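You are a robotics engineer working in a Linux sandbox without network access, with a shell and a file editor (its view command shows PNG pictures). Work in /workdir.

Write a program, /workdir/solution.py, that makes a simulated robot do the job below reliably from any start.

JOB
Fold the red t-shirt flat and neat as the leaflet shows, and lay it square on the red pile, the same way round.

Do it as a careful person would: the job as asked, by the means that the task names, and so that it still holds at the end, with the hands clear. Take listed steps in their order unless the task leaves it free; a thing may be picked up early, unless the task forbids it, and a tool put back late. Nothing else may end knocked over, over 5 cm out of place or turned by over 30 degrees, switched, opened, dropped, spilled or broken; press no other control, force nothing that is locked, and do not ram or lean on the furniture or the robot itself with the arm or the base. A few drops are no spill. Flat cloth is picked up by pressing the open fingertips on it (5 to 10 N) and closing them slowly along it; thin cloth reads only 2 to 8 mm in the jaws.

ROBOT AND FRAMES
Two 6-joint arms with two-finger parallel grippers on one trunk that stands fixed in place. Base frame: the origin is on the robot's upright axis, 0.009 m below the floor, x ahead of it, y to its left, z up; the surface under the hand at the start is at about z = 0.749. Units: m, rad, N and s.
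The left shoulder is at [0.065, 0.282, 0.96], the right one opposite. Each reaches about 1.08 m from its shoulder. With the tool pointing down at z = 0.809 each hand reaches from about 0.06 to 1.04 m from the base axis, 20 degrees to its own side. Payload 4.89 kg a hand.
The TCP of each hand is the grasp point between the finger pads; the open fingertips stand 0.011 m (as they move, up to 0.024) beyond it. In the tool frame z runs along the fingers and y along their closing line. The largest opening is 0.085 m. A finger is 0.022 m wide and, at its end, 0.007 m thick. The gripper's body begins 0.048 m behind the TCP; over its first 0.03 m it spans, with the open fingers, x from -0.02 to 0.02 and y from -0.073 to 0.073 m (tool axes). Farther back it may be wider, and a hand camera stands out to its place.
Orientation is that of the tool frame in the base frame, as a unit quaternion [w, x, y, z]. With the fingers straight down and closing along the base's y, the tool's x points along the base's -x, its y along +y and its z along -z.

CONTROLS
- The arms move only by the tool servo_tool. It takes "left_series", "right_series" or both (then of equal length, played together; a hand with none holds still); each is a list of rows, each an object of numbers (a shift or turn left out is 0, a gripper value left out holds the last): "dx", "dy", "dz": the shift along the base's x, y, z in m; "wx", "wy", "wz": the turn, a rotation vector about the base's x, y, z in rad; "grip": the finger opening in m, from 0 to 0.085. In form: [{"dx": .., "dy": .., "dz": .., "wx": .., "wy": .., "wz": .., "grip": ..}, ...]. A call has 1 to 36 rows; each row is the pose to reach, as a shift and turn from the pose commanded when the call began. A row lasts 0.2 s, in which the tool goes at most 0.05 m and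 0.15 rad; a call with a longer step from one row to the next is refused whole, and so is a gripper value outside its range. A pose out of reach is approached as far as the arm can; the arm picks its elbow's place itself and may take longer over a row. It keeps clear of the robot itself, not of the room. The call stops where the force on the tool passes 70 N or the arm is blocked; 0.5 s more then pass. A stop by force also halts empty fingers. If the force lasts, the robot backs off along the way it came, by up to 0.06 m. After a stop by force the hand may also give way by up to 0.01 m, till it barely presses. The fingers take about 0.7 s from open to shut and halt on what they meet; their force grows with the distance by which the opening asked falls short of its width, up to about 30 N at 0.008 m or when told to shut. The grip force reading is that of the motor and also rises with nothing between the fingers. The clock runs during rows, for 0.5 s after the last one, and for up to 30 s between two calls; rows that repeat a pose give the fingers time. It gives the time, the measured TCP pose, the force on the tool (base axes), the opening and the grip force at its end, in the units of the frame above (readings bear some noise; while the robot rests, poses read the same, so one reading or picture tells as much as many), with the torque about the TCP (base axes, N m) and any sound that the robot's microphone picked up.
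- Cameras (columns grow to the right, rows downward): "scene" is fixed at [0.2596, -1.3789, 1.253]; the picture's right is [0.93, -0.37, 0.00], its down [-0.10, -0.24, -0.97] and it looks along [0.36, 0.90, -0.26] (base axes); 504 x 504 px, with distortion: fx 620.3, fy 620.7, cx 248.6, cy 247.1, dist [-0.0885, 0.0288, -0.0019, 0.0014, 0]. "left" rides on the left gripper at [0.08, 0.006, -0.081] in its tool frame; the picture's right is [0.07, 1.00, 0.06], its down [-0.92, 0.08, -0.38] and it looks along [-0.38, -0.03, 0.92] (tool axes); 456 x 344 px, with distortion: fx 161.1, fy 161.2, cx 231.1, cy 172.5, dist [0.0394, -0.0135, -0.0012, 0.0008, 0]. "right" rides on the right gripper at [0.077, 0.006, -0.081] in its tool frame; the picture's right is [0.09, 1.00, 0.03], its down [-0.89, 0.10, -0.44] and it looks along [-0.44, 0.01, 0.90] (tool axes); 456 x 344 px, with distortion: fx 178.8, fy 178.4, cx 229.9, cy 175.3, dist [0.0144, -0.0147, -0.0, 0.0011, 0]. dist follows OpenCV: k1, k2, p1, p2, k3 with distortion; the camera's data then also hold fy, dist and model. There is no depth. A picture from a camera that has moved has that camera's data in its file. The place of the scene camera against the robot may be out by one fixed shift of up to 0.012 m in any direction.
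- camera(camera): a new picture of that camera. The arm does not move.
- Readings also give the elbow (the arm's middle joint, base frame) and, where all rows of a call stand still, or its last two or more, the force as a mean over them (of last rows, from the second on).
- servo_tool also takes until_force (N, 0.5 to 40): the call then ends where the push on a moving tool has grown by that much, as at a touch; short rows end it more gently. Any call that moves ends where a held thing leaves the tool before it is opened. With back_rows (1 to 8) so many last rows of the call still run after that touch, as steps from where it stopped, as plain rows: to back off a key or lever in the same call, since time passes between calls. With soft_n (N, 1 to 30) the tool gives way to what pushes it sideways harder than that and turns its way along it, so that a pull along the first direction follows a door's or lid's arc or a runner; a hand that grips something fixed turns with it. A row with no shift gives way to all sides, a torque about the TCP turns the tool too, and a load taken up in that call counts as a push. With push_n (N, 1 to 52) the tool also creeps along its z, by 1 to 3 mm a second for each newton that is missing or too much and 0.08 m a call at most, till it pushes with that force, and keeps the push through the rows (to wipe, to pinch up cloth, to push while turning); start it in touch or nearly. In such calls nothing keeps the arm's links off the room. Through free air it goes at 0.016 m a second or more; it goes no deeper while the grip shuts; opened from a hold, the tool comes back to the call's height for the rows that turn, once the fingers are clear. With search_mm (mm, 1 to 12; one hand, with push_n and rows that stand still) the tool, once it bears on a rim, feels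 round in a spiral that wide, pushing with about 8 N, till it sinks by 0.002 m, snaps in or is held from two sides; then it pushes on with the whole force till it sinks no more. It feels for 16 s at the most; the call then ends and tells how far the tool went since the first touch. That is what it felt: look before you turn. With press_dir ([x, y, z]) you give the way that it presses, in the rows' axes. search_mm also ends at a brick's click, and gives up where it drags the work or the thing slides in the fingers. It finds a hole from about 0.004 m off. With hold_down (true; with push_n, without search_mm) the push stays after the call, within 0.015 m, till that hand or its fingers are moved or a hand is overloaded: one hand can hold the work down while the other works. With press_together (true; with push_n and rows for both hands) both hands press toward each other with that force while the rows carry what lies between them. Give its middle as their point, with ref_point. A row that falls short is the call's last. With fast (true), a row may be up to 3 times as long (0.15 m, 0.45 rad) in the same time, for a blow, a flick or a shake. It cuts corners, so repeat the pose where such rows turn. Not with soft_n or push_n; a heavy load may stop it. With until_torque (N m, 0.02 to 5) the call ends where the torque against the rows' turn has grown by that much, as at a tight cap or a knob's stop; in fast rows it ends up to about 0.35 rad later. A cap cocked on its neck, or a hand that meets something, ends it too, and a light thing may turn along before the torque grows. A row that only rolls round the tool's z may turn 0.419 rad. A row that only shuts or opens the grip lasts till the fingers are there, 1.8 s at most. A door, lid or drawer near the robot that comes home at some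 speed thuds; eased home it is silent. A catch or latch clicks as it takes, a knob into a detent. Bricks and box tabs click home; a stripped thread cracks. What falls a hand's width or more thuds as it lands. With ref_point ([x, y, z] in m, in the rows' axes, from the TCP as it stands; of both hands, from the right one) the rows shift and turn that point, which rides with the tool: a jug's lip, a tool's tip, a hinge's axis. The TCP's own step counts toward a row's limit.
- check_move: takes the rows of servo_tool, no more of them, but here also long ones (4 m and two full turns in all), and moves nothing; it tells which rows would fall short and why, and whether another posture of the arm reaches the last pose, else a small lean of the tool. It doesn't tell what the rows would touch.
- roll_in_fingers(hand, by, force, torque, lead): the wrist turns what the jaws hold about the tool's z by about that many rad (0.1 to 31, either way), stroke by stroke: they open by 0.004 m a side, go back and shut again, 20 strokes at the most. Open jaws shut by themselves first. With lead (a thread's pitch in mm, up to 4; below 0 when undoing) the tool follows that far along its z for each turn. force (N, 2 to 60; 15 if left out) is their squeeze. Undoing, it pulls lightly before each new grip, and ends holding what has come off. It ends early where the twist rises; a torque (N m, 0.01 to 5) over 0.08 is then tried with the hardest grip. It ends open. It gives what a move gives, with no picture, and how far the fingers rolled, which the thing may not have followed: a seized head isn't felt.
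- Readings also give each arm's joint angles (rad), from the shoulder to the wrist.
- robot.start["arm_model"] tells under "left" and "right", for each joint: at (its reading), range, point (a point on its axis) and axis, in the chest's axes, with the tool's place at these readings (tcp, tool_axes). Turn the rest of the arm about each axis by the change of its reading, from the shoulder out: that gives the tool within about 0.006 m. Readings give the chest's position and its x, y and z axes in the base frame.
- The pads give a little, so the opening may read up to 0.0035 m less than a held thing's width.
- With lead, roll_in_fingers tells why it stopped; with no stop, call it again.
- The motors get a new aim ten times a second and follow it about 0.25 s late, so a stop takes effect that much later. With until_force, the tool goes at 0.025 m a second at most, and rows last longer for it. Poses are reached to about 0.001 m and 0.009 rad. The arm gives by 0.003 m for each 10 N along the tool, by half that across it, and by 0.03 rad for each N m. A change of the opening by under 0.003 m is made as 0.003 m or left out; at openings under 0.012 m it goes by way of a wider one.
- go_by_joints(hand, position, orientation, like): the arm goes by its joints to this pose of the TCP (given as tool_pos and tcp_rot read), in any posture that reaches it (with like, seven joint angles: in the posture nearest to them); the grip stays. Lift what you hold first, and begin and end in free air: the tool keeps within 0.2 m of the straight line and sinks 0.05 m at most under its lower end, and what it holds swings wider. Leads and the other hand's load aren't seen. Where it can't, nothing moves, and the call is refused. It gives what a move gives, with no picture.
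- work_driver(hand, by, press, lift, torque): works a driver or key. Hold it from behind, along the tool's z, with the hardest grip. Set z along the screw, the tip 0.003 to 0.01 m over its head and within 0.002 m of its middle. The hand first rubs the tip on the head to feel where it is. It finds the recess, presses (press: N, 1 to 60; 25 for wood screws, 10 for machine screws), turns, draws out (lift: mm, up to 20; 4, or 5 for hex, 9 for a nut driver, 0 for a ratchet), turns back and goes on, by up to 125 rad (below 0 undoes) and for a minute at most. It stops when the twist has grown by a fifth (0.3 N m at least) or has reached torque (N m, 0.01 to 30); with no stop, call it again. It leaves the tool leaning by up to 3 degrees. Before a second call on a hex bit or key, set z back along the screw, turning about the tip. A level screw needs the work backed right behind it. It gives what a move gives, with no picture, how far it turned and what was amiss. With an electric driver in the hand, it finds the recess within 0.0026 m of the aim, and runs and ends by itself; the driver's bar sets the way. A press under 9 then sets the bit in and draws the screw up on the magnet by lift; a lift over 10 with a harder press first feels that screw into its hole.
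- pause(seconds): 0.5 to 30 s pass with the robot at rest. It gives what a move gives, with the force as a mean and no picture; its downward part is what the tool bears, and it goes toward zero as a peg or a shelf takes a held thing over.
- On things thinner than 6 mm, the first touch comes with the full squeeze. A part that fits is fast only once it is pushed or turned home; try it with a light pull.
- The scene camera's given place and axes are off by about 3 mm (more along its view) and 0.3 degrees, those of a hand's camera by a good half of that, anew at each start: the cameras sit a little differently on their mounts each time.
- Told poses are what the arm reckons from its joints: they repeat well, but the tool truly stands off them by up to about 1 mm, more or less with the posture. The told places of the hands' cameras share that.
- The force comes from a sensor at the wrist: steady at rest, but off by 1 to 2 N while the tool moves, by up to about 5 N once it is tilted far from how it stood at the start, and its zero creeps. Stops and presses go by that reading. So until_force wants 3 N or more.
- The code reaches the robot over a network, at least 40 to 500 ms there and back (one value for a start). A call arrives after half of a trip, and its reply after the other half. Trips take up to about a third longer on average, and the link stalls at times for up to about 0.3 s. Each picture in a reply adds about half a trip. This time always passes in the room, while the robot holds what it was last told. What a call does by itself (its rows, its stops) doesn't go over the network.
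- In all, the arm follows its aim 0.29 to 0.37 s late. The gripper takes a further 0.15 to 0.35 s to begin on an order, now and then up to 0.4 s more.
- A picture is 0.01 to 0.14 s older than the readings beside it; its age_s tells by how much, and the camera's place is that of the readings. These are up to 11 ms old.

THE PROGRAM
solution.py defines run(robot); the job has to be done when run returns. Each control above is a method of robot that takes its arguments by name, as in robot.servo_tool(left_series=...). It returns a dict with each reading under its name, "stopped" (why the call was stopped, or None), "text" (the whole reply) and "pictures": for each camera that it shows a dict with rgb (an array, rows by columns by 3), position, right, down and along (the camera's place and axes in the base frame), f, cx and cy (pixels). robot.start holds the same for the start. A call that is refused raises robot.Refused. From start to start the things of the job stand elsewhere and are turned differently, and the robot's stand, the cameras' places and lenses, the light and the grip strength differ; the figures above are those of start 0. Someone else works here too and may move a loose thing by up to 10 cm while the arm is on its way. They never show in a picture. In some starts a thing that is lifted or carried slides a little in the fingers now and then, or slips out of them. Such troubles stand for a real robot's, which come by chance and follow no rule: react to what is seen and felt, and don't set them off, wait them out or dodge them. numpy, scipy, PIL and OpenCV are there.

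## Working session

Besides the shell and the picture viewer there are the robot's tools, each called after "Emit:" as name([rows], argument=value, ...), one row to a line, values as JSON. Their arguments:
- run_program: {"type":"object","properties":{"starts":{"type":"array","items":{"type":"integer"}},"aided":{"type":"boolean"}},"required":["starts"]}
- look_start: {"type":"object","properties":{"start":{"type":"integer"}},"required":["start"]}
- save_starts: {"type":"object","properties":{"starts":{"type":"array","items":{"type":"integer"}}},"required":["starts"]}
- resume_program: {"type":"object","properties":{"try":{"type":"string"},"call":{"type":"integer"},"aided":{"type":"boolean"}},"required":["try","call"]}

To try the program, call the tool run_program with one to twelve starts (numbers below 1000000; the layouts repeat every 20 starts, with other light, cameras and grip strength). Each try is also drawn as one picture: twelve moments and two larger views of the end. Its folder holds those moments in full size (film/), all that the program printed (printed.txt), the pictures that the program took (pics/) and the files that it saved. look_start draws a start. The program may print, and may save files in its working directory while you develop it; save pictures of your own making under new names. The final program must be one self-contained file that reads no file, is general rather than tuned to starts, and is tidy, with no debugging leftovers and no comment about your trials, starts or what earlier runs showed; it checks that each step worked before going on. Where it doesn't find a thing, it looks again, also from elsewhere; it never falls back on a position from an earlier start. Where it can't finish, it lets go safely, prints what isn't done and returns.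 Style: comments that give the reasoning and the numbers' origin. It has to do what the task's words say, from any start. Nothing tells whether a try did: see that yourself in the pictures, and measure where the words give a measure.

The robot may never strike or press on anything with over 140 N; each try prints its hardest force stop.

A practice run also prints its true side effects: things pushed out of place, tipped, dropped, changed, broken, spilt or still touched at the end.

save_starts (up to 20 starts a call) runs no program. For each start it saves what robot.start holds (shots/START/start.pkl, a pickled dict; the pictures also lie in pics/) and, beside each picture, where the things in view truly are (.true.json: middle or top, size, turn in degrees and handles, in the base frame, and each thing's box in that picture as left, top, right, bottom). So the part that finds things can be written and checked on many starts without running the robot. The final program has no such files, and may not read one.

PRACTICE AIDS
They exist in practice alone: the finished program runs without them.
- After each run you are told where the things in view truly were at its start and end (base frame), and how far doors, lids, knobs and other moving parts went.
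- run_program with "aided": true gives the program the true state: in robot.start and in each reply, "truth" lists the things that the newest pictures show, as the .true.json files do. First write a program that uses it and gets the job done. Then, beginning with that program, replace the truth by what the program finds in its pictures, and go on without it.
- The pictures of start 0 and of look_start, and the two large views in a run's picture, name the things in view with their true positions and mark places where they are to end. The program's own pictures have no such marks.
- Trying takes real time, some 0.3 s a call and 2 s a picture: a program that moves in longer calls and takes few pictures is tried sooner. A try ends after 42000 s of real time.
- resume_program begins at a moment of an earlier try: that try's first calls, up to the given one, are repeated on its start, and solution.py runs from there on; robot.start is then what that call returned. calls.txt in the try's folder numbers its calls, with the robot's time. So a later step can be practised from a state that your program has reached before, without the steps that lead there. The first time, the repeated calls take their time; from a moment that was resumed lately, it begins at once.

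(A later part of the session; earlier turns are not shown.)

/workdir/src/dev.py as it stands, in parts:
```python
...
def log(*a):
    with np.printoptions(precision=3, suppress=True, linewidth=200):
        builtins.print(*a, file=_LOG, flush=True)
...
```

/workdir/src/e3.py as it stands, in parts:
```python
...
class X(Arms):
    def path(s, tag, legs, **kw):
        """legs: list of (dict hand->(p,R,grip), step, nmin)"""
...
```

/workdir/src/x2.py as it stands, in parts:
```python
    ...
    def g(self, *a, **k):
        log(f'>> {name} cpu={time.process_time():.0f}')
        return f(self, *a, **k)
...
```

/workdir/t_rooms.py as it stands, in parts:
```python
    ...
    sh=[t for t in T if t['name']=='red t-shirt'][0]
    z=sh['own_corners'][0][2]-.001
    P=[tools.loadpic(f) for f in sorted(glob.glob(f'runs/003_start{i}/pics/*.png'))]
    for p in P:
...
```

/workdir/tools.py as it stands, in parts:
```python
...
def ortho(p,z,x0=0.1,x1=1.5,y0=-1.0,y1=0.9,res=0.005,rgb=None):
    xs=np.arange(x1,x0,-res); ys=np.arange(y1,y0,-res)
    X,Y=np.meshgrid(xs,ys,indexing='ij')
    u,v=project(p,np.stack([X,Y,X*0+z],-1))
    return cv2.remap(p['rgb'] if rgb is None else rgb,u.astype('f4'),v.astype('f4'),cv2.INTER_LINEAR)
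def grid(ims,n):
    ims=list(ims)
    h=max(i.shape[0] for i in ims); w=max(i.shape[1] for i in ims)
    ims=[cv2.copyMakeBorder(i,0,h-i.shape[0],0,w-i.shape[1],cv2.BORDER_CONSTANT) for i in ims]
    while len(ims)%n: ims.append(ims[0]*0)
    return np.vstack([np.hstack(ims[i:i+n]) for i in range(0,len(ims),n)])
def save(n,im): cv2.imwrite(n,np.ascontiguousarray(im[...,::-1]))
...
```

View /workdir/runs/013_start22/film.png

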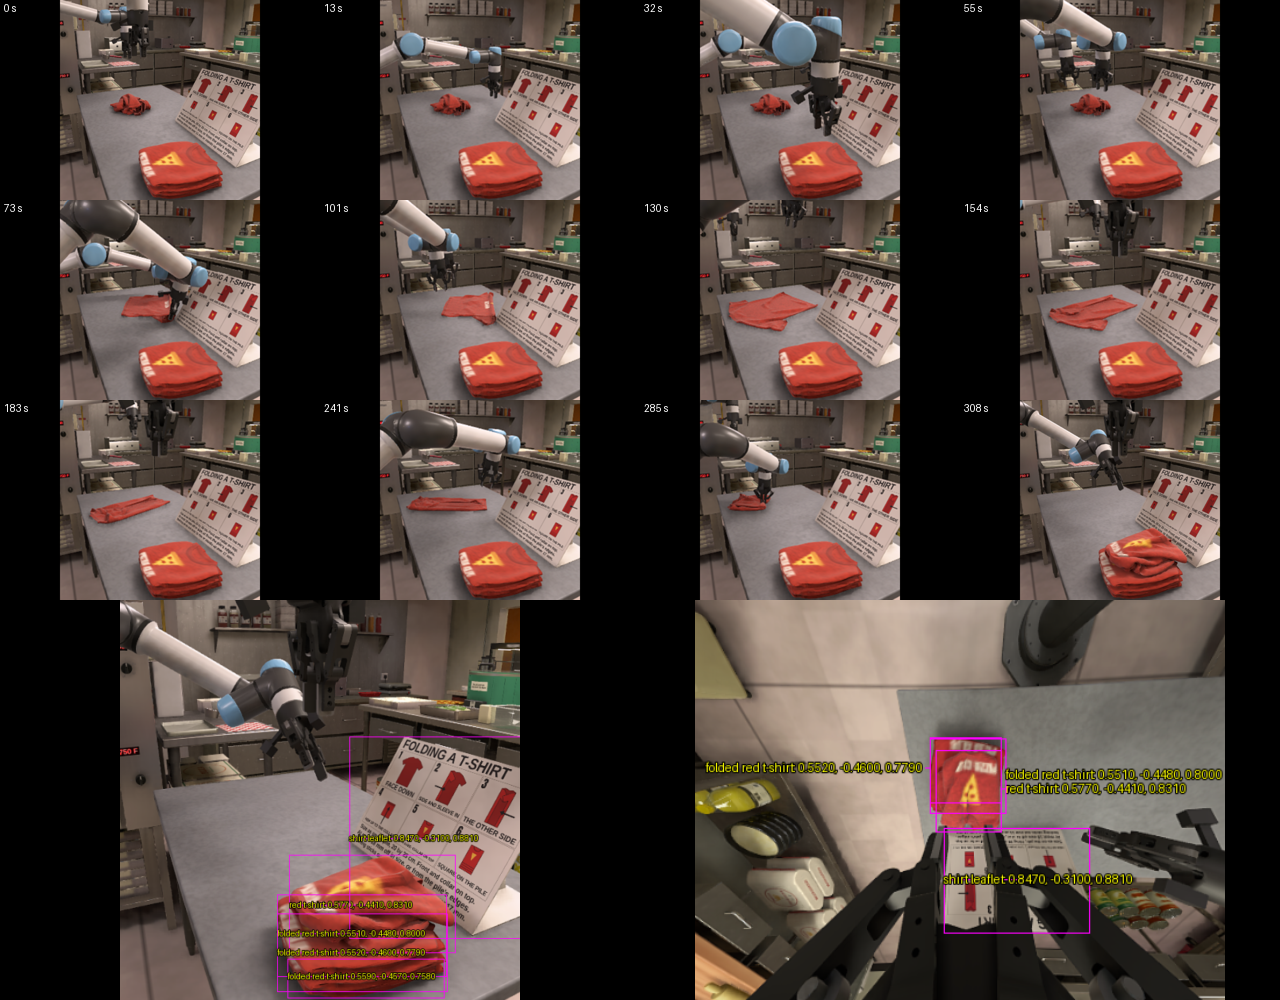

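```bash
cd /workdir && cat > lg.sh <<'E'
#!/bin/bash
# compact log: lg.sh run start
grep -v '^still\| press \| feel \|truth' runs/$1_start$2/log.txt | sed -E 's/ F\[[^]]*\]//g; s/ g[0-9.]+//g; s/ t=[0-9.]+//' | cut -c1-${3:-170}
E
chmod +x lg.sh; for s in 122 24; do echo == $s; ./lg.sh 013 $s; done
```

```text
== 122
sight 23 [0.552 0.054] 0.0287
>> shake_out cpu=7
#29 [349 +2.8] pinch l:[0.481 0.129 0.764] w0.0036 r:[0.583 -0.025 0.762] w0.0033 
#30 [450 +3.2] shake_out l:[0.429 0.384 1.26] w0.0033 r:[0.256 0.1 1.259] w0.0033 
#31 [587 +3.7] shake_out l:[0.46 0.434 1.262] w0.0033 r:[0.225 0.049 1.262] w0.0033 row 15 (right hand): the force on the tool changed by as much as
#32 [723 +4.6] shake_out l:[0.882 0.16 0.775] w0.0033 r:[0.665 -0.208 0.775] w0.0033 
#35 [782 +3.0] let_go l:[0.879 0.151 0.898] w0.0303 r:[0.672 -0.218 0.898] w0.03 
sight 41 [0.672 0.035] 0.1138
>> lay_by_hem cpu=11
#47 [916 +3.2] pinch l:[0.627 0.231 0.762] w0.0033 r:[0.489 -0.022 0.761] w0.0033 
#48 [1015 +3.8] lay_by_hem l:[0.913 0.095 1.254] w0.0027 r:[0.777 -0.183 1.26] w0.0033 
#49 [1154 +4.6] lay_by_hem l:[0.482 0.326 0.775] w0.0027 r:[0.33 0.059 0.774] w0.0027 
#52 [1236 +3.1] let_go l:[0.484 0.335 0.899] w0.0297 r:[0.314 0.067 0.895] w0.03 
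sight 58 [0.599 0.078] 0.1743
fit ((), False) 0.023 [0.597 0.083] -28.2
>> lay_by_hem cpu=30
#64 [1423 +2.8] pinch l:[0.484 0.314 0.761] w0.0036 r:[0.338 0.054 0.761] w0.0027 
#65 [1515 +3.1] lay_by_hem l:[0.253 0.291 1.26] w0.0033 r:[0.256 -0.01 1.26] w0.0027 
#66 [1621 +4.5] lay_by_hem l:[0.763 0.304 0.773] w0.0033 r:[0.759 0.001 0.776] w0.0027 
#69 [1663 +3.0] let_go l:[0.782 0.305 0.894] w0.0303 r:[0.758 0.001 0.901] w0.03 
sight 75 [0.539 0.146] 0.1718
fit ((), False) 0.028 [0.548 0.145] 181.3
>> fold_side cpu=42
#81 [1787 +2.8] pinch l:[0.752 0.297 0.762] w0.0027 r:[0.416 0.37 0.761] w0.0033 
#82 [1876 +3.2] fold l:[0.753 0.198 0.771] w0.0027 r:[0.423 0.111 0.772] w0.0033 
#85 [1918 +2.8] let_go l:[0.754 0.172 0.887] w0.0297 r:[0.423 0.084 0.888] w0.0303 
sight 91 [0.545 0.108] 0.1337
fit ((), False) 0.097 [0.551 0.078] 181.9
fit ((1,), False) 0.093 [0.551 0.078] 183.4
fit ((-1,), False) 0.023 [0.548 0.149] 182.6
>> fold_side cpu=44
#97 [2033 +2.8] pinch l:[0.761 0.011 0.762] w0.0027 r:[0.426 -0.077 0.762] w0.0027 
#98 [2114 +3.2] fold l:[0.755 0.111 0.771] w0.0027 r:[0.414 0.168 0.772] w0.0027 
#101 [2147 +2.8] let_go l:[0.754 0.136 0.888] w0.0297 r:[0.413 0.194 0.889] w0.03 
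sight 107 [0.549 0.144] 0.0988
fit ((1, -1), False) 0.024 [0.552 0.144] 182.1
>> fold_hem cpu=45
#113 [2209 +2.8] pinch l:[0.767 0.225 0.763] w0.0039 r:[0.765 0.076 0.763] w0.0036 
#114 [2271 +4.8] fold l:[0.348 0.2 0.785] w0.0033 r:[0.338 0.058 0.78] w0.0036 
#117 [2303 +3.0] let_go l:[0.345 0.18 0.905] w0.0303 r:[0.307 0.051 0.892] w0.0297 
sight 123 [0.434 0.139] 0.0482
fit ((1, -1), True) 0.013 [0.55  0.143] 181.6
>> put_on_pile cpu=47
#131 [2394 +2.8] pinch r:[0.521 0.142 0.764] w0.0048 
#132 [2422 +2.8] put_on_pile r:[0.374 0.138 1.077] w0.0045 
#133 [2465 +4.8] put_on_pile r:[0.656 -0.574 1.045] w0.0045 
#134 [2505 +3.7] put_on_pile r:[0.414 -0.547 0.84] w0.0045 
#136 [2526 +2.7] let_go r:[0.412 -0.567 0.961] w0.0303 
== 24
sight 21 [ 0.578 -0.029] 0.0294
>> shake_out cpu=7
#27 [373 +2.9] pinch l:[0.521 0.055 0.764] w0.0041 r:[0.592 -0.111 0.763] w0.0029 
#28 [459 +3.4] shake_out l:[0.369 0.369 1.259] w0.0041 r:[0.23 0.07 1.259] w0.0029 
#29 [601 +4.1] shake_out l:[0.397 0.425 1.261] w0.0041 r:[0.202 0.01 1.261] w0.0031 row 16 (right hand): the force on the tool changed by as much as
#30 [730 +4.7] shake_out l:[0.852 0.201 0.774] w0.0041 r:[0.673 -0.195 0.773] w0.0029 
#33 [821 +3.6] let_go l:[0.86 0.193 0.898] w0.03 r:[0.689 -0.204 0.895] w0.03 
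sight 39 [0.648 0.049] 0.1185
>> lay_by_hem cpu=12
#45 [1004 +3.0] pinch l:[0.583 0.239 0.761] w0.0017 r:[0.466 -0.028 0.761] w0.0019 
#46 [1110 +3.3] lay_by_hem l:[0.226 -0.018 1.259] w0.0017 r:[0.405 -0.264 1.259] w0.0019 
#47 [1260 +4.5] lay_by_hem l:[0.639 0.285 0.774] w0.0017 r:[0.809 0.042 0.774] w0.0019 
#50 [1348 +3.3] let_go l:[0.654 0.296 0.894] w0.0295 r:[0.804 0.053 0.898] w0.03 
sight 58 [0.532 0.021] 0.1752
fit ((), False) 0.029 [0.54  0.029] 214.5
>> fold_side cpu=57
#64 [1519 +3.0] pinch l:[0.635 0.262 0.761] w0.0024 r:[0.309 0.149 0.761] w0.0029 
#65 [1602 +3.4] fold l:[0.682 0.193 0.771] w0.0024 r:[0.459 -0.072 0.772] w0.0029 
#68 [1642 +3.1] let_go l:[0.696 0.173 0.888] w0.0295 r:[0.472 -0.093 0.888] w0.0295 
sight 76 [ 0.557 -0.007] 0.1377
fit ((), False) 0.096 [ 0.578 -0.024] 214.8
fit ((1,), False) 0.09 [ 0.579 -0.025] 216.6
fit ((-1,), False) 0.024 [0.536 0.032] 215.7
>> fold_side cpu=59
#82 [1786 +2.9] pinch l:[0.791 0.037 0.761] w0.0024 r:[0.579 -0.229 0.761] w0.0029 
#83 [1887 +3.3] fold l:[0.735 0.114 0.77] w0.0024 r:[0.416 -0.002 0.771] w0.0029 
#86 [1939 +3.4] let_go l:[0.719 0.135 0.887] w0.0305 r:[0.4 0.019 0.888] w0.0295 
sight 92 [0.542 0.029] 0.0982
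fit ((1, -1), False) 0.025 [0.545 0.031] 214.2
>> fold_hem cpu=60
#99 [2100 +2.9] pinch l:[0.678 0.213 0.762] w0.0036 r:[0.762 0.082 0.764] w0.0029 
#100 [2162 +4.8] fold l:[0.321 -0.027 0.78] w0.0031 r:[0.42 -0.149 0.785] w0.0029 
#103 [2194 +3.1] let_go l:[0.293 -0.041 0.891] w0.03 r:[0.413 -0.153 0.91] w0.0295 
sight 109 [ 0.448 -0.032] 0.0508
fit ((1, -1), True) 0.02 [0.546 0.034] 213.6
>> put_on_pile cpu=62
#117 [2291 +2.9] pinch l:[0.476 0.076 0.767] w0.0067 r:[0.559 -0.048 0.768] w0.0072 
#118 [2328 +2.7] put_on_pile l:[0.356 -0.001 1.079] w0.0065 r:[0.44 -0.127 1.077] w0.0067 
#119 [2374 +3.4] put_on_pile l:[0.62 -0.294 1.044] w0.0065 r:[0.695 -0.435 1.047] w0.0067 
#120 [2410 +2.7] put_on_pile l:[0.47 -0.377 0.915] w0.0065 r:[0.545 -0.516 0.914] w0.0067 
PRINT Trying again: a hand fell short by 0.118 m
>> put_down cpu=63
#123 [2468 +3.9] put_down l:[0.45 -0.025 0.837] w0.0065 r:[0.524 -0.164 0.835] w0.0067 
#126 [2503 +3.2] let_go l:[0.418 -0.024 0.949] w0.0305 r:[0.514 -0.168 0.959] w0.0295 
sight 132 [ 0.502 -0.117] 0.0332
>> shake_out cpu=64
#139 [2622 +3.4] pinch l:[0.511 -0.008 0.767] w0.0048 r:[0.5 -0.22 0.763] w0.0041 
#140 [2667 +4.0] shake_out l:[0.368 0.368 1.259] w0.0048 r:[0.229 0.071 1.258] w0.0036 
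#141 [2684 +1.8] shake_out l:[0.374 0.381 1.26] w0.0048 r:[0.225 0.057 1.259] w0.0041 row 5 (right hand): the force on the tool changed by as much as 
#142 [2787 +5.1] shake_out l:[0.83 0.154 0.775] w0.0048 r:[0.694 -0.148 0.773] w0.0036 
#145 [2828 +3.2] let_go l:[0.839 0.145 0.898] w0.0295 r:[0.711 -0.156 0.894] w0.0295 
sight 151 [0.704 0.12 ] 0.0772
>> shake_out cpu=68
#158 [2968 +3.0] pinch l:[0.731 0.3 0.763] w0.0036 r:[0.698 -0.116 0.762] w0.0031 
#159 [3008 +3.5] shake_out l:[0.382 0.398 1.258] w0.0031 r:[0.216 0.04 1.259] w0.0031 
#160 [3069 +4.2] shake_out l:[0.412 0.458 1.262] w0.0036 r:[0.188 -0.024 1.261] w0.0031 row 17 (right hand): the force on the tool changed by as much as
#161 [3113 +4.7] shake_out l:[0.868 0.234 0.774] w0.0031 r:[0.657 -0.229 0.773] w0.0031 
#164 [3141 +3.3] let_go l:[0.876 0.227 0.898] w0.0305 r:[0.673 -0.237 0.894] w0.03 
sight 170 [0.689 0.045] 0.0949
>> shake_out cpu=74
#177 [3212 +3.0] pinch l:[0.75 0.276 0.761] w0.0031 r:[0.674 -0.222 0.761] w0.0036 
#178 [3244 +3.5] shake_out l:[0.401 0.436 1.259] w0.0031 r:[0.197 0.002 1.258] w0.0031 
#179 [3277 +2.8] shake_out l:[0.417 0.469 1.262] w0.0031 r:[0.182 -0.033 1.263] w0.0031 
#180 [3337 +4.7] shake_out l:[0.873 0.245 0.774] w0.0031 r:[0.652 -0.241 0.773] w0.0031 
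#183 [3365 +3.3] let_go l:[0.88 0.238 0.898] w0.03 r:[0.669 -0.248 0.895] w0.0305 
sight 189 [0.651 0.064] 0.1044
>> shake_out cpu=78
#195 [3442 +2.9] pinch l:[0.852 0.238 0.764] w0.0031 r:[0.651 -0.218 0.762] w0.0041 
#196 [3486 +4.3] shake_out l:[0.4 0.436 1.258] w0.0031 r:[0.198 0.003 1.259] w0.0041 
#197 [3523 +2.9] shake_out l:[0.418 0.468 1.262] w0.0031 r:[0.182 -0.033 1.262] w0.0041 
#198 [3562 +4.8] shake_out l:[0.873 0.245 0.774] w0.0031 r:[0.652 -0.24 0.773] w0.0041 
#201 [3592 +4.4] let_go l:[0.88 0.237 0.897] w0.03 r:[0.669 -0.248 0.894] w0.03 
sight 207 [0.673 0.07 ] 0.1047
PRINT Not done time
```

View /workdir/runs/013_start122/film.png

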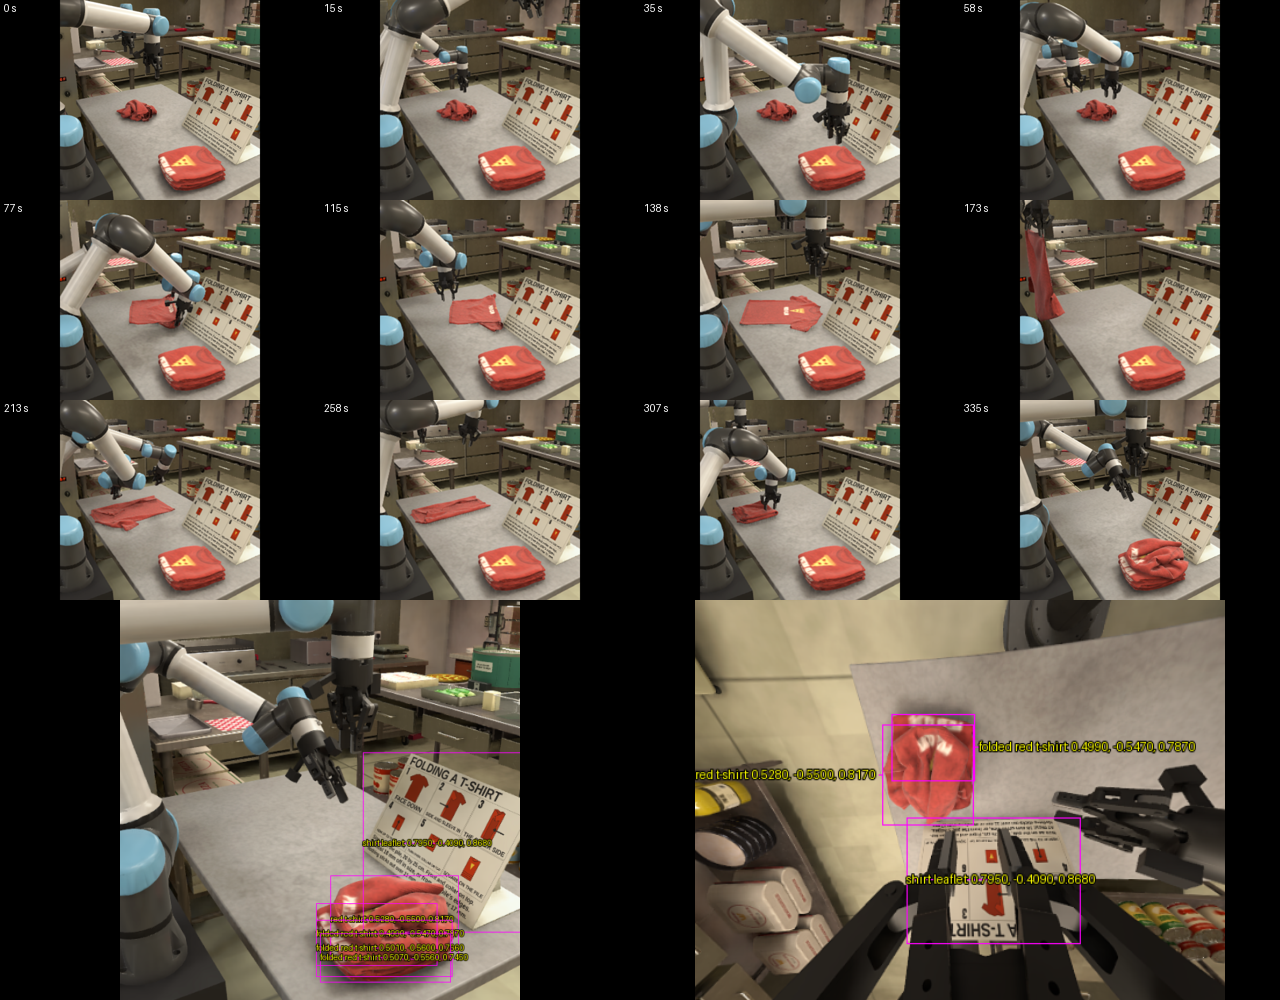

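```bash
cd /workdir && for s in 28 32 36; do echo == $s; ./lg.sh 013 $s 150 | grep -v 'pinch\|let_go'; done; cat tools.py | head -50; cat sheet.py t_see.py
```

```text
== 28
sight 21 [0.821 0.076] 0.0292
>> shake_out cpu=7
#28 [487 +3.7] shake_out l:[0.498 0.26 1.27] w0.0036 r:[0.5 -0.07 1.27] w0.0029 
#29 [634 +4.2] shake_out l:[0.496 0.335 1.272] w0.0036 r:[0.502 -0.145 1.273] w0.0029 row 18 (left hand): the force on the tool changed by as much as 
#30 [745 +4.7] shake_out l:[0.992 0.33 0.786] w0.0036 r:[0.99 -0.129 0.786] w0.0023 
sight 39 [0.866 0.123] 0.1195
>> lay_by_hem cpu=11
>> shake_out cpu=13
#46 [1069 +3.9] shake_out l:[0.497 0.3 1.27] w0.0047 r:[0.503 -0.111 1.27] w0.0039 
#47 [1160 +3.0] shake_out l:[0.495 0.35 1.272] w0.0047 r:[0.502 -0.159 1.272] w0.0039 row 12 (left hand): the force on the tool changed by as much as 
#48 [1369 +5.5] shake_out l:[0.992 0.344 0.786] w0.0047 r:[0.995 -0.142 0.786] w0.0039 
sight 57 [0.886 0.13 ] 0.1112
fit ((1,), False) 0.191 [0.911 0.08 ] 135.4
fit ((-1,), False) 0.115 [0.829 0.157] 263.4
fit ((1, -1), False) 0.156 [0.861 0.169] 250.3
>> shake_out cpu=17
#65 [1664 +3.9] shake_out l:[0.497 0.325 1.269] w0.0023 r:[0.502 -0.136 1.269] w0.0031 
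#66 [1700 +2.7] shake_out l:[0.495 0.375 1.273] w0.0029 r:[0.503 -0.185 1.273] w0.0031 
#67 [1849 +5.6] shake_out l:[0.99 0.37 0.786] w0.0023 r:[0.998 -0.166 0.786] w0.0031 
sight 76 [0.872 0.114] 0.1109
>> shake_out cpu=20
#83 [2088 +4.1] shake_out l:[0.497 0.316 1.269] w0.0031 r:[0.503 -0.126 1.269] w0.0029 
#84 [2134 +3.1] shake_out l:[0.495 0.367 1.272] w0.0039 r:[0.502 -0.175 1.273] w0.0029 row 12 (left hand): the force on the tool changed by as much as
#85 [2184 +5.5] shake_out l:[0.991 0.36 0.786] w0.0036 r:[0.998 -0.158 0.786] w0.0029 
sight 94 [0.855 0.083] 0.1267
>> lay_by_hem cpu=24
>> shake_out cpu=26
#101 [2295 +3.5] shake_out l:[0.495 0.336 1.269] w0.0039 r:[0.502 -0.147 1.27] w0.0036 
#102 [2313 +2.2] shake_out l:[0.496 0.375 1.274] w0.0039 r:[0.503 -0.185 1.274] w0.0036 
#103 [2360 +4.8] shake_out l:[0.991 0.37 0.785] w0.0039 r:[0.999 -0.166 0.785] w0.0036 
sight 112 [0.908 0.101] 0.0983
fit ((1, -1), False) 0.141 [0.883 0.17 ] 254.0
>> shake_out cpu=30
#119 [2469 +3.1] shake_out l:[0.496 0.304 1.268] w0.0031 r:[0.501 -0.115 1.27] w0.0029 
#120 [2502 +3.4] shake_out l:[0.495 0.36 1.273] w0.0031 r:[0.503 -0.17 1.273] w0.0029 row 14 (left hand): the force on the tool changed by as much as 
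#121 [2545 +4.8] shake_out l:[0.991 0.355 0.786] w0.0031 r:[0.998 -0.152 0.785] w0.0029 
sight 130 [0.857 0.096] 0.1276
>> lay_by_hem cpu=33
>> shake_out cpu=35
#137 [2659 +3.9] shake_out l:[0.494 0.33 1.269] w0.0031 r:[0.503 -0.14 1.269] w0.0039 
#138 [2680 +2.7] shake_out l:[0.496 0.375 1.273] w0.0031 r:[0.502 -0.184 1.274] w0.0039 
#139 [2786 +5.5] shake_out l:[0.991 0.369 0.786] w0.0031 r:[0.998 -0.166 0.786] w0.0039 
sight 148 [0.909 0.101] 0.0977
fit ((1, -1), False) 0.142 [0.887 0.17 ] 252.9
>> shake_out cpu=39
#155 [2991 +4.0] shake_out l:[0.497 0.297 1.269] w0.0036 r:[0.503 -0.106 1.269] w0.0036 
#156 [3029 +3.3] shake_out l:[0.496 0.353 1.271] w0.0036 r:[0.503 -0.163 1.272] w0.0036 row 14 (left hand): the force on the tool changed by as much a
#157 [3105 +5.7] shake_out l:[0.992 0.347 0.786] w0.0036 r:[0.995 -0.146 0.785] w0.0036 
sight 166 [0.86  0.104] 0.1199
>> lay_by_hem cpu=42
>> shake_out cpu=44
#173 [3233 +4.0] shake_out l:[0.496 0.314 1.269] w0.0039 r:[0.503 -0.125 1.27] w0.0036 
#174 [3278 +3.5] shake_out l:[0.495 0.374 1.273] w0.0039 r:[0.503 -0.184 1.273] w0.0036 
#175 [3360 +5.5] shake_out l:[0.992 0.37 0.786] w0.0039 r:[0.997 -0.166 0.787] w0.0036 
sight 184 [0.916 0.08 ] 0.0814
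fit ((1, -1), False) 0.153 [0.916 0.169] 241.9
>> shake_out cpu=48
#191 [3514 +3.9] shake_out l:[0.497 0.28 1.268] w0.0036 r:[0.502 -0.091 1.27] w0.0031 
#192 [3549 +4.2] shake_out l:[0.496 0.355 1.271] w0.0036 r:[0.502 -0.163 1.272] w0.0036 row 18 (left hand): the force on the tool changed by as much a
#193 [3603 +5.5] shake_out l:[0.991 0.349 0.786] w0.0036 r:[0.995 -0.146 0.786] w0.0036 
sight 202 [0.862 0.099] 0.1212
PRINT Not done time
== 32
sight 21 [ 0.635 -0.062] 0.0279
>> shake_out cpu=7
#28 [458 +2.9] shake_out l:[0.3 -0.207 1.262] w0.0039 r:[0.568 -0.403 1.262] w0.0028 
#29 [559 +3.0] shake_out l:[0.254 -0.175 1.263] w0.0039 r:[0.612 -0.435 1.263] w0.0028 
PRINT Trying again: a hand fell short by 0.061 m
>> put_down cpu=12
#32 [687 +3.4] put_down l:[0.325 -0.102 0.841] w0.0039 r:[0.682 -0.362 0.841] w0.0028 
sight 41 [ 0.5   -0.235] 0.0395
>> shake_out cpu=13
#48 [1208 +3.7] shake_out l:[0.268 -0.184 1.262] w0.0028 r:[0.6 -0.426 1.261] w0.0031 
#49 [1262 +1.7] shake_out l:[0.25 -0.171 1.263] w0.0028 r:[0.616 -0.437 1.262] w0.0031 
PRINT Trying again: a hand fell short by 0.056 m
>> put_down cpu=17
#52 [1382 +3.4] put_down l:[0.319 -0.098 0.843] w0.0028 r:[0.685 -0.365 0.842] w0.0031 
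sight 61 [ 0.515 -0.226] 0.0406
>> shake_out cpu=18
#69 [1927 +3.0] shake_out l:[0.286 -0.198 1.261] w0.0025 r:[0.582 -0.413 1.261] w0.0039 
#70 [1968 +2.4] shake_out l:[0.252 -0.173 1.263] w0.0025 r:[0.614 -0.437 1.262] w0.0039 
PRINT Trying again: a hand fell short by 0.058 m
>> put_down cpu=22
#73 [2057 +3.4] put_down l:[0.322 -0.099 0.843] w0.0025 r:[0.684 -0.364 0.842] w0.0039 
sight 82 [ 0.525 -0.25 ] 0.0603
>> shake_out cpu=23
#89 [2225 +3.1] shake_out l:[0.271 -0.185 1.262] w0.0025 r:[0.6 -0.425 1.261] w0.0031 
#90 [2242 +1.6] shake_out l:[0.252 -0.171 1.263] w0.0025 r:[0.614 -0.435 1.262] w0.0031 
PRINT Trying again: a hand fell short by 0.059 m
PRINT Not done fails
== 36
sight 23 [ 0.64  -0.015] 0.0286
>> shake_out cpu=8
#30 [466 +3.2] shake_out l:[0.442 0.367 1.255] w0.0036 r:[0.313 0.061 1.254] w0.0032 
#31 [614 +3.7] shake_out l:[0.469 0.42 1.257] w0.0036 r:[0.289 0.004 1.256] w0.0036 row 15 (right hand): the force on the tool changed by as much as
#32 [761 +5.2] shake_out l:[0.926 0.206 0.771] w0.0036 r:[0.755 -0.19 0.772] w0.0032 
sight 41 [0.732 0.054] 0.1129
>> lay_by_hem cpu=12
#48 [1099 +3.7] lay_by_hem l:[0.321 0.297 1.255] w0.0024 r:[0.293 -0.01 1.255] w0.0027 
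#49 [1249 +4.7] lay_by_hem l:[0.83 0.247 0.769] w0.0024 r:[0.8 -0.055 0.77] w0.0027 
sight 58 [0.588 0.107] 0.1713
fit ((), False) 0.037 [0.594 0.106] 176.4
>> fold_side cpu=24
#65 [1569 +3.6] fold l:[0.802 0.138 0.767] w0.0027 r:[0.464 0.09 0.766] w0.0032 
sight 74 [0.587 0.073] 0.1337
fit ((), False) 0.104 [0.591 0.043] 175.6
fit ((1,), False) 0.092 [0.592 0.043] 177.3
fit ((-1,), False) 0.035 [0.596 0.113] 176.6
>> fold_side cpu=26
#81 [1870 +3.6] fold l:[0.798 0.051 0.767] w0.0024 r:[0.449 0.135 0.768] w0.0027 
PRINT Trying again: a hand fell short by 0.054 m
>> put_down cpu=26
import numpy as np, cv2, pickle, json
def project(p, X):
    X=np.asarray(X,float); R=np.array([p['right'],p['down'],p['along']],float)
    c=(X-np.array(p['position']))@R.T
    z=c[...,2]; x=c[...,0]/z; y=c[...,1]/z
    k1,k2,p1,p2,k3=p.get('dist',[0]*5); r2=x*x+y*y
    g=1+k1*r2+k2*r2*r2+k3*r2**3
    xd=x*g+2*p1*x*y+p2*(r2+2*x*x); yd=y*g+p1*(r2+2*y*y)+2*p2*x*y
    u=p['f']*xd+p['cx']; v=p.get('fy',p['f'])*yd+p['cy']
    bad=(z<=0.01)|(r2>3.6)
    return np.where(bad,-1e4,u),np.where(bad,-1e4,v)
def ortho(p,z,x0=0.1,x1=1.5,y0=-1.0,y1=0.9,res=0.005,rgb=None):
    xs=np.arange(x1,x0,-res); ys=np.arange(y1,y0,-res)
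    X,Y=np.meshgrid(xs,ys,indexing='ij')
    u,v=project(p,np.stack([X,Y,X*0+z],-1))
    return cv2.remap(p['rgb'] if rgb is None else rgb,u.astype('f4'),v.astype('f4'),cv2.INTER_LINEAR)
def grid(ims,n):
    ims=list(ims)
    h=max(i.shape[0] for i in ims); w=max(i.shape[1] for i in ims)
    ims=[cv2.copyMakeBorder(i,0,h-i.shape[0],0,w-i.shape[1],cv2.BORDER_CONSTANT) for i in ims]
    while len(ims)%n: ims.append(ims[0]*0)
    return np.vstack([np.hstack(ims[i:i+n]) for i in range(0,len(ims),n)])
def save(n,im): cv2.imwrite(n,np.ascontiguousarray(im[...,::-1]))
def loadpic(f):
    p=json.load(open(f[:-4]+'.json')); p['rgb']=np.ascontiguousarray(cv2.imread(f)[...,::-1]); return p
import sys,glob
from tools import *
ims=[]
for d in sys.argv[2:]:
    for f in sorted(glob.glob(d)):
        if '/000_' in f: continue
        im=cv2.imread(f)[...,::-1].copy()
        if 'left' in f or 'right' in f: im=im[::-1,::-1].copy()
        else: im=cv2.resize(im,None,fx=344/im.shape[0],fy=344/im.shape[0],interpolation=cv2.INTER_AREA)
        cv2.putText(im,f.split('start')[-1].replace('pics/','').replace('film/','')[:-4],(3,14),0,.5,(255,255,0),1); ims.append(im)
save('v/a.png',grid(ims,int(sys.argv[1])))
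import sys,glob,pickle,tools
import numpy as np,cv2
ims=[]
for d in sys.argv[2:]:
  for f in sorted(glob.glob(d)):
    p=pickle.load(open(f,'rb')); im=p['rgb'].copy(); h=p['hidden']>0; im[h]=im[h]*.6+np.array([0,0,80]); im=im[::-1,::-1].copy()
    cv2.putText(im,f.split('start')[-1].replace('pk/','')[:-4],(3,20),0,.7,(255,255,0),2); ims.append(cv2.resize(im,None,fx=.5,fy=.5,interpolation=cv2.INTER_AREA))
tools.save('v/a.png',tools.grid(ims,int(sys.argv[1])))
```

```bash
cd /workdir && cat > sights.py <<'E'
"""sights.py cols half res 'glob of .sight' : top views (x up, y left)"""
import sys,glob,pickle,os,tools,numpy as np,cv2
n,half,res=int(sys.argv[1]),float(sys.argv[2]),float(sys.argv[3]); ims=[]
for g in sys.argv[4:]:
  for f in sorted(glob.glob(g)):
    z,rim,pr,t=pickle.load(open(f,'rb'))[:4]; k=int(os.path.basename(f)[:3]); c=(rim.max(0)+rim.min(0))/2
    ps=[pickle.load(open(q,'rb')) for q in sorted(glob.glob(os.path.dirname(f)+'/*.pkl')) if k-3<=int(os.path.basename(q)[:3])<=k]
    A=dict(x0=c[0]-half,x1=c[0]+half,y0=c[1]-half,y1=c[1]+half,res=res)
    def hid(p): return 1-tools.ortho(p,z+.005,rgb=1-p['hidden'],**A)
    ps.sort(key=lambda p:hid(p).mean()); im=tools.ortho(ps[0],z+.005,**A)
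    if len(ps)>1: h=hid(ps[0])>0; im[h]=tools.ortho(ps[1],z+.005,**A)[h]
    px=lambda q:np.stack([(A['y1']-np.array(q)[...,1])/res,(A['x1']-np.array(q)[...,0])/res],-1).round().astype(int)
    for q in px(rim[::4]): cv2.circle(im,tuple(q),0,(0,255,0))
    if t:
        for j,q in enumerate(t['own_corners']+[t['neck']]): cv2.circle(im,tuple(px(q)),2,(0,0,255),-1); cv2.putText(im,'0123n'[j],tuple(px(q)+3),0,.4,(255,255,255))
    cv2.putText(im,f.split('start')[-1].replace('pk/','')[:-6]+(f" top {1000*(t['top_z']-z):.0f}" if t else ''),(3,14),0,.5,(255,255,0),1); ims.append(im)
tools.save('v/a.png',tools.grid(ims,n))
E
python3 sights.py 4 0.33 0.0018 'runs/013_start22/pk/*.sight' 'runs/013_start122/pk/*.sight' 'runs/013_start36/pk/0[57]*.sight'
```

```text
(no output)
```

View /workdir/v/a.png

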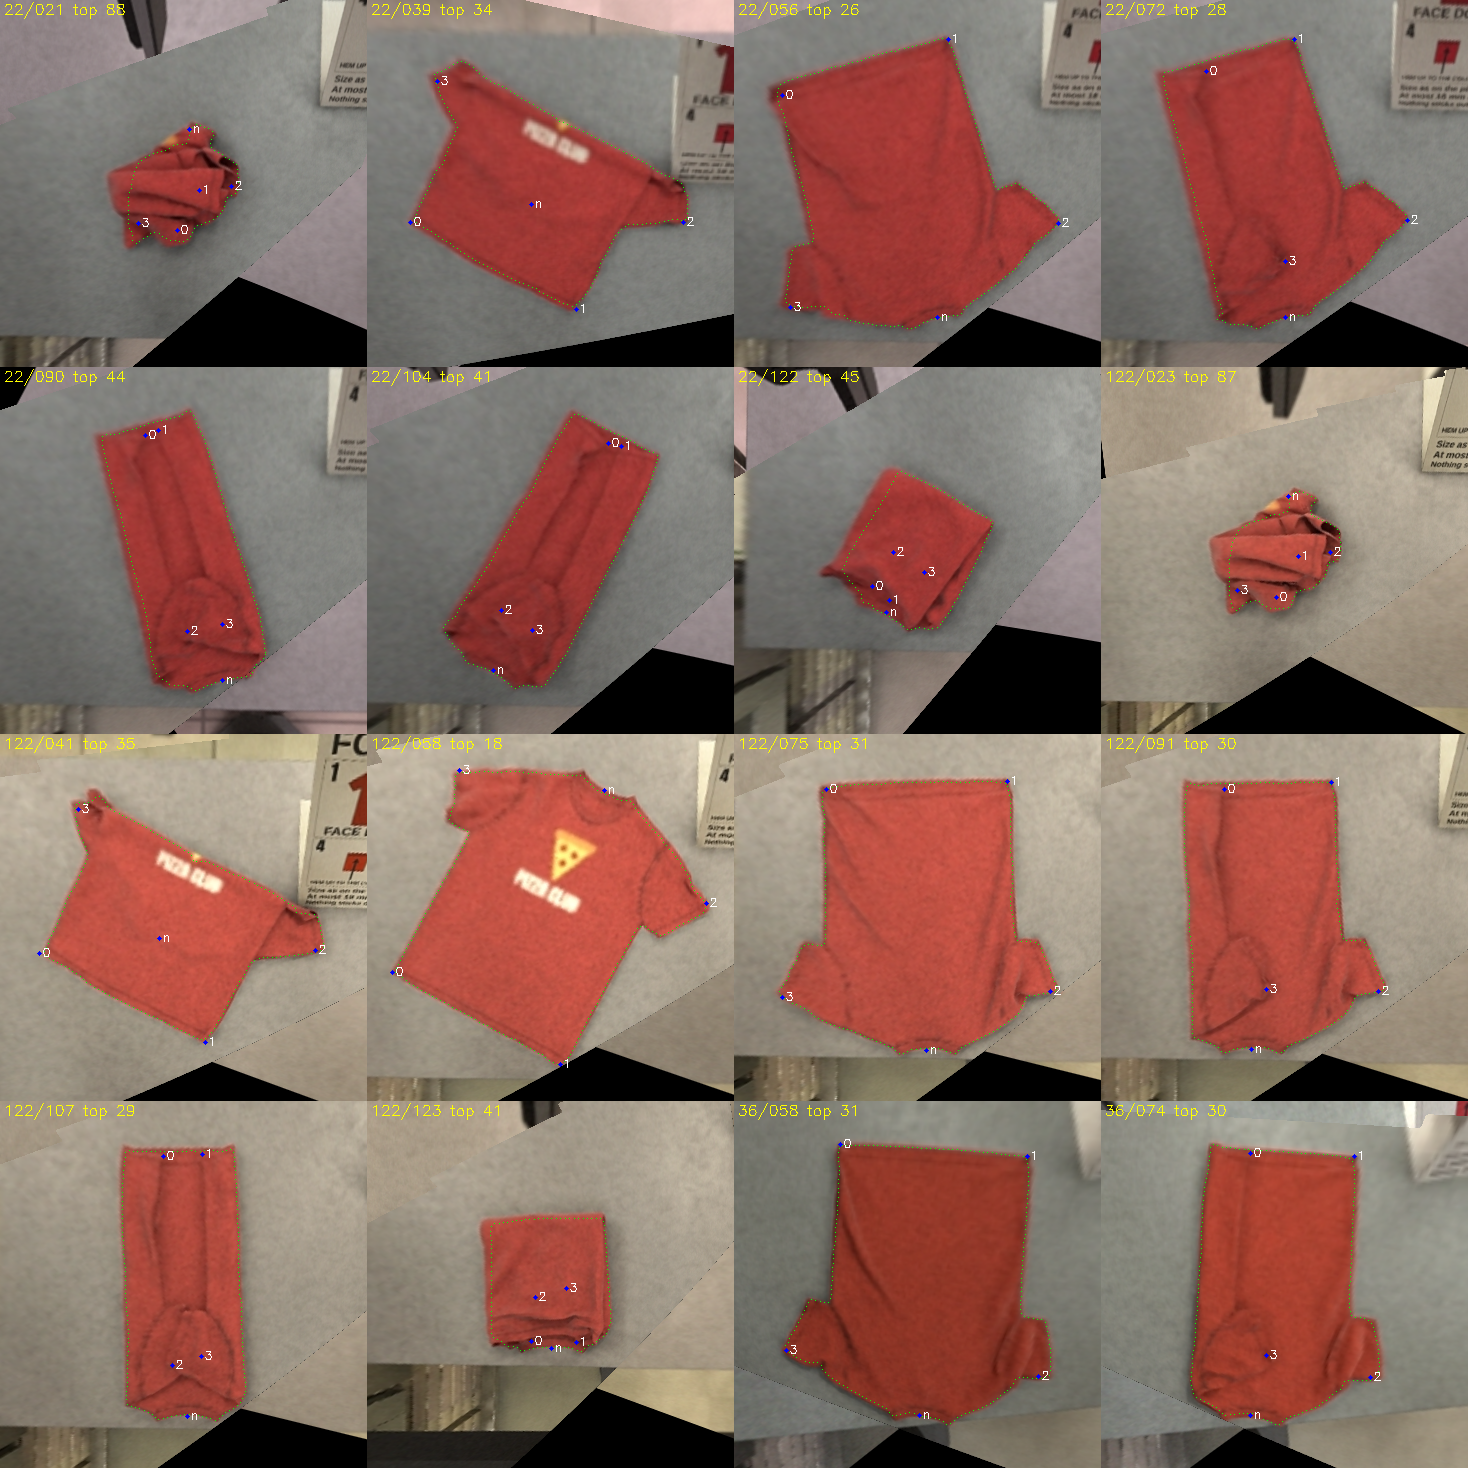

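```bash
cd /workdir && ls runs/013_start24/pics | grep png | tr '\n' ' ' | cut -c1-1500; echo; sed -n '118,122p' runs/013_start24/calls.txt | cut -c1-700; python3 sheet.py 3 'runs/013_start24/pics/12[1245]*.png' 'runs/013_start24/pics/10[12]*.png' 'runs/013_start122/pics/11[56]*.png' 'runs/013_start122/pics/135*.png' 'runs/013_start122/pics/06[78]*.png' 'runs/013_start22/pics/133*.png'
```

```text
000_left.png 000_right.png 000_scene.png 002_left.png 003_right.png 006_left.png 007_right.png 008_scene.png 020_right.png 023_right.png 025_left.png 028_right.png 031_right.png 032_left.png 041_left.png 043_right.png 047_left.png 049_left.png 052_right.png 055_right.png 056_left.png 064_left.png 065_right.png 069_left.png 071_left.png 073_right.png 076_left.png 078_left.png 079_right.png 085_left.png 086_right.png 090_left.png 092_left.png 095_right.png 097_right.png 099_left.png 100_right.png 106_left.png 107_right.png 111_right.png 113_left.png 115_right.png 118_right.png 119_left.png 126_left.png 127_right.png 130_left.png 132_left.png 135_right.png 137_right.png 139_right.png 140_left.png 148_left.png 149_right.png 152_left.png 153_right.png 156_right.png 158_left.png 161_right.png 163_right.png 164_left.png 173_left.png 174_right.png 178_left.png 180_left.png 182_right.png 184_right.png 185_left.png 194_left.png 195_right.png 199_left.png 201_left.png 203_right.png 205_right.png 206_left.png 215_left.png 216_right.png 220_left.png 222_left.png 224_right.png 226_right.png 227_left.png 235_left.png 236_right.png 239_left.png 241_left.png 243_right.png 

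118 292.4 s servo_tool
119 295.8 s servo_tool
120 298.5 s servo_tool
121 298.8 s camera
122 299.1 s camera
```

View /workdir/v/a.png

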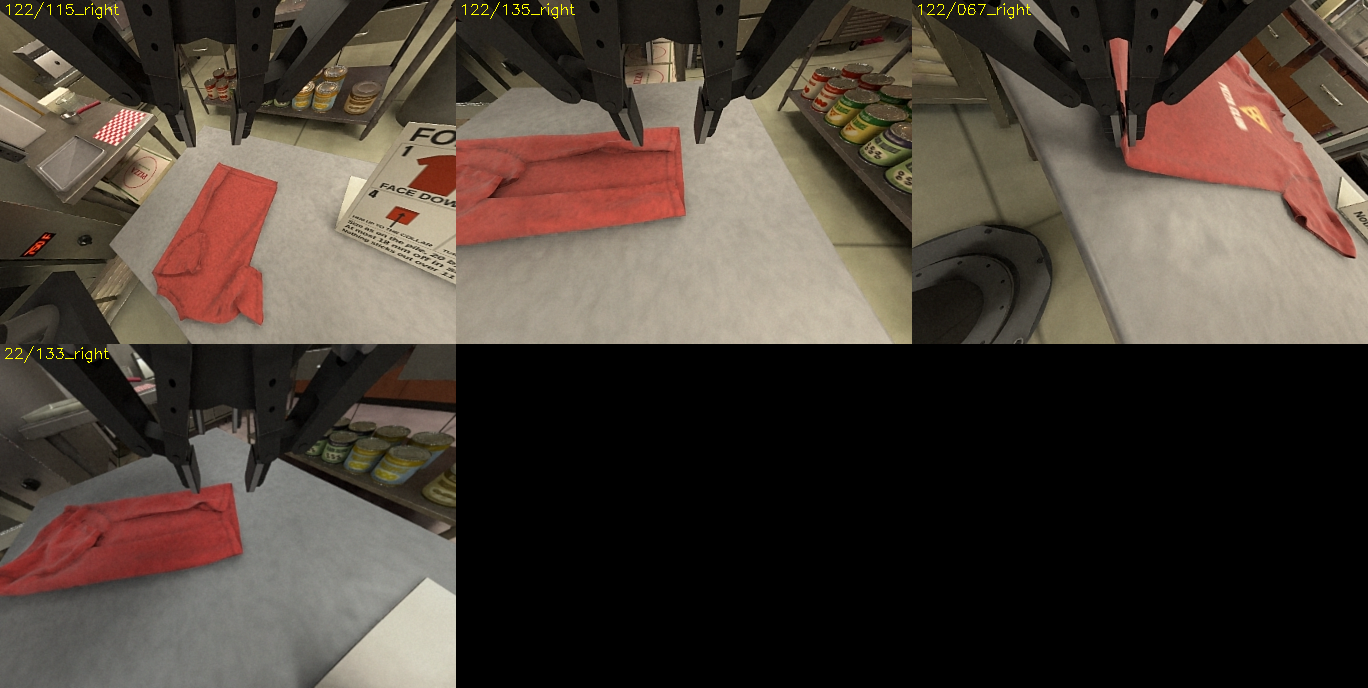

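```bash
cd /workdir && cat > shot.py <<'E'
"""shot.py cols scale run/start:call,call ..."""
import sys,glob
from tools import *
def pics(d):
    calls=[int(l.split()[0]) for l in open(d+'/calls.txt') if l.split()[-1]=='camera']
    fs=[f for f in sorted(glob.glob(d+'/pics/*.png')) if '/000_' not in f]
    return dict(zip(calls[::-1],fs[::-1]))
if __name__=='__main__':
  ims=[]; s=float(sys.argv[2])
  for a in sys.argv[3:]:
    r,cs=a.split(':'); P=pics('runs/%s_start%s'%tuple(r.split('/')))
    for c in cs.split(','):
      lo,hi=(c.split('-')*2)[:2]
      for k in sorted(P):
        if not int(lo)<=k<=int(hi): continue
        f=P[k]; im=cv2.imread(f)[...,::-1].copy()
        if 'scene' not in f: im=im[::-1,::-1].copy()
        else: im=im[160:,24:480].copy()
        im=cv2.resize(im,None,fx=s,fy=s,interpolation=cv2.INTER_AREA if s<1 else cv2.INTER_CUBIC)
        cv2.putText(im,f'{r}:{k} {f.split("_")[-1][0]}',(3,14),0,.5,(255,255,0),1); ims.append(im)
  save('v/a.png',grid(ims,int(sys.argv[1])))
E
python3 shot.py 3 1 013/24:101,102,121,122,124,125 013/122:115,116,135,67,68,83
```

```text
(no output)
```

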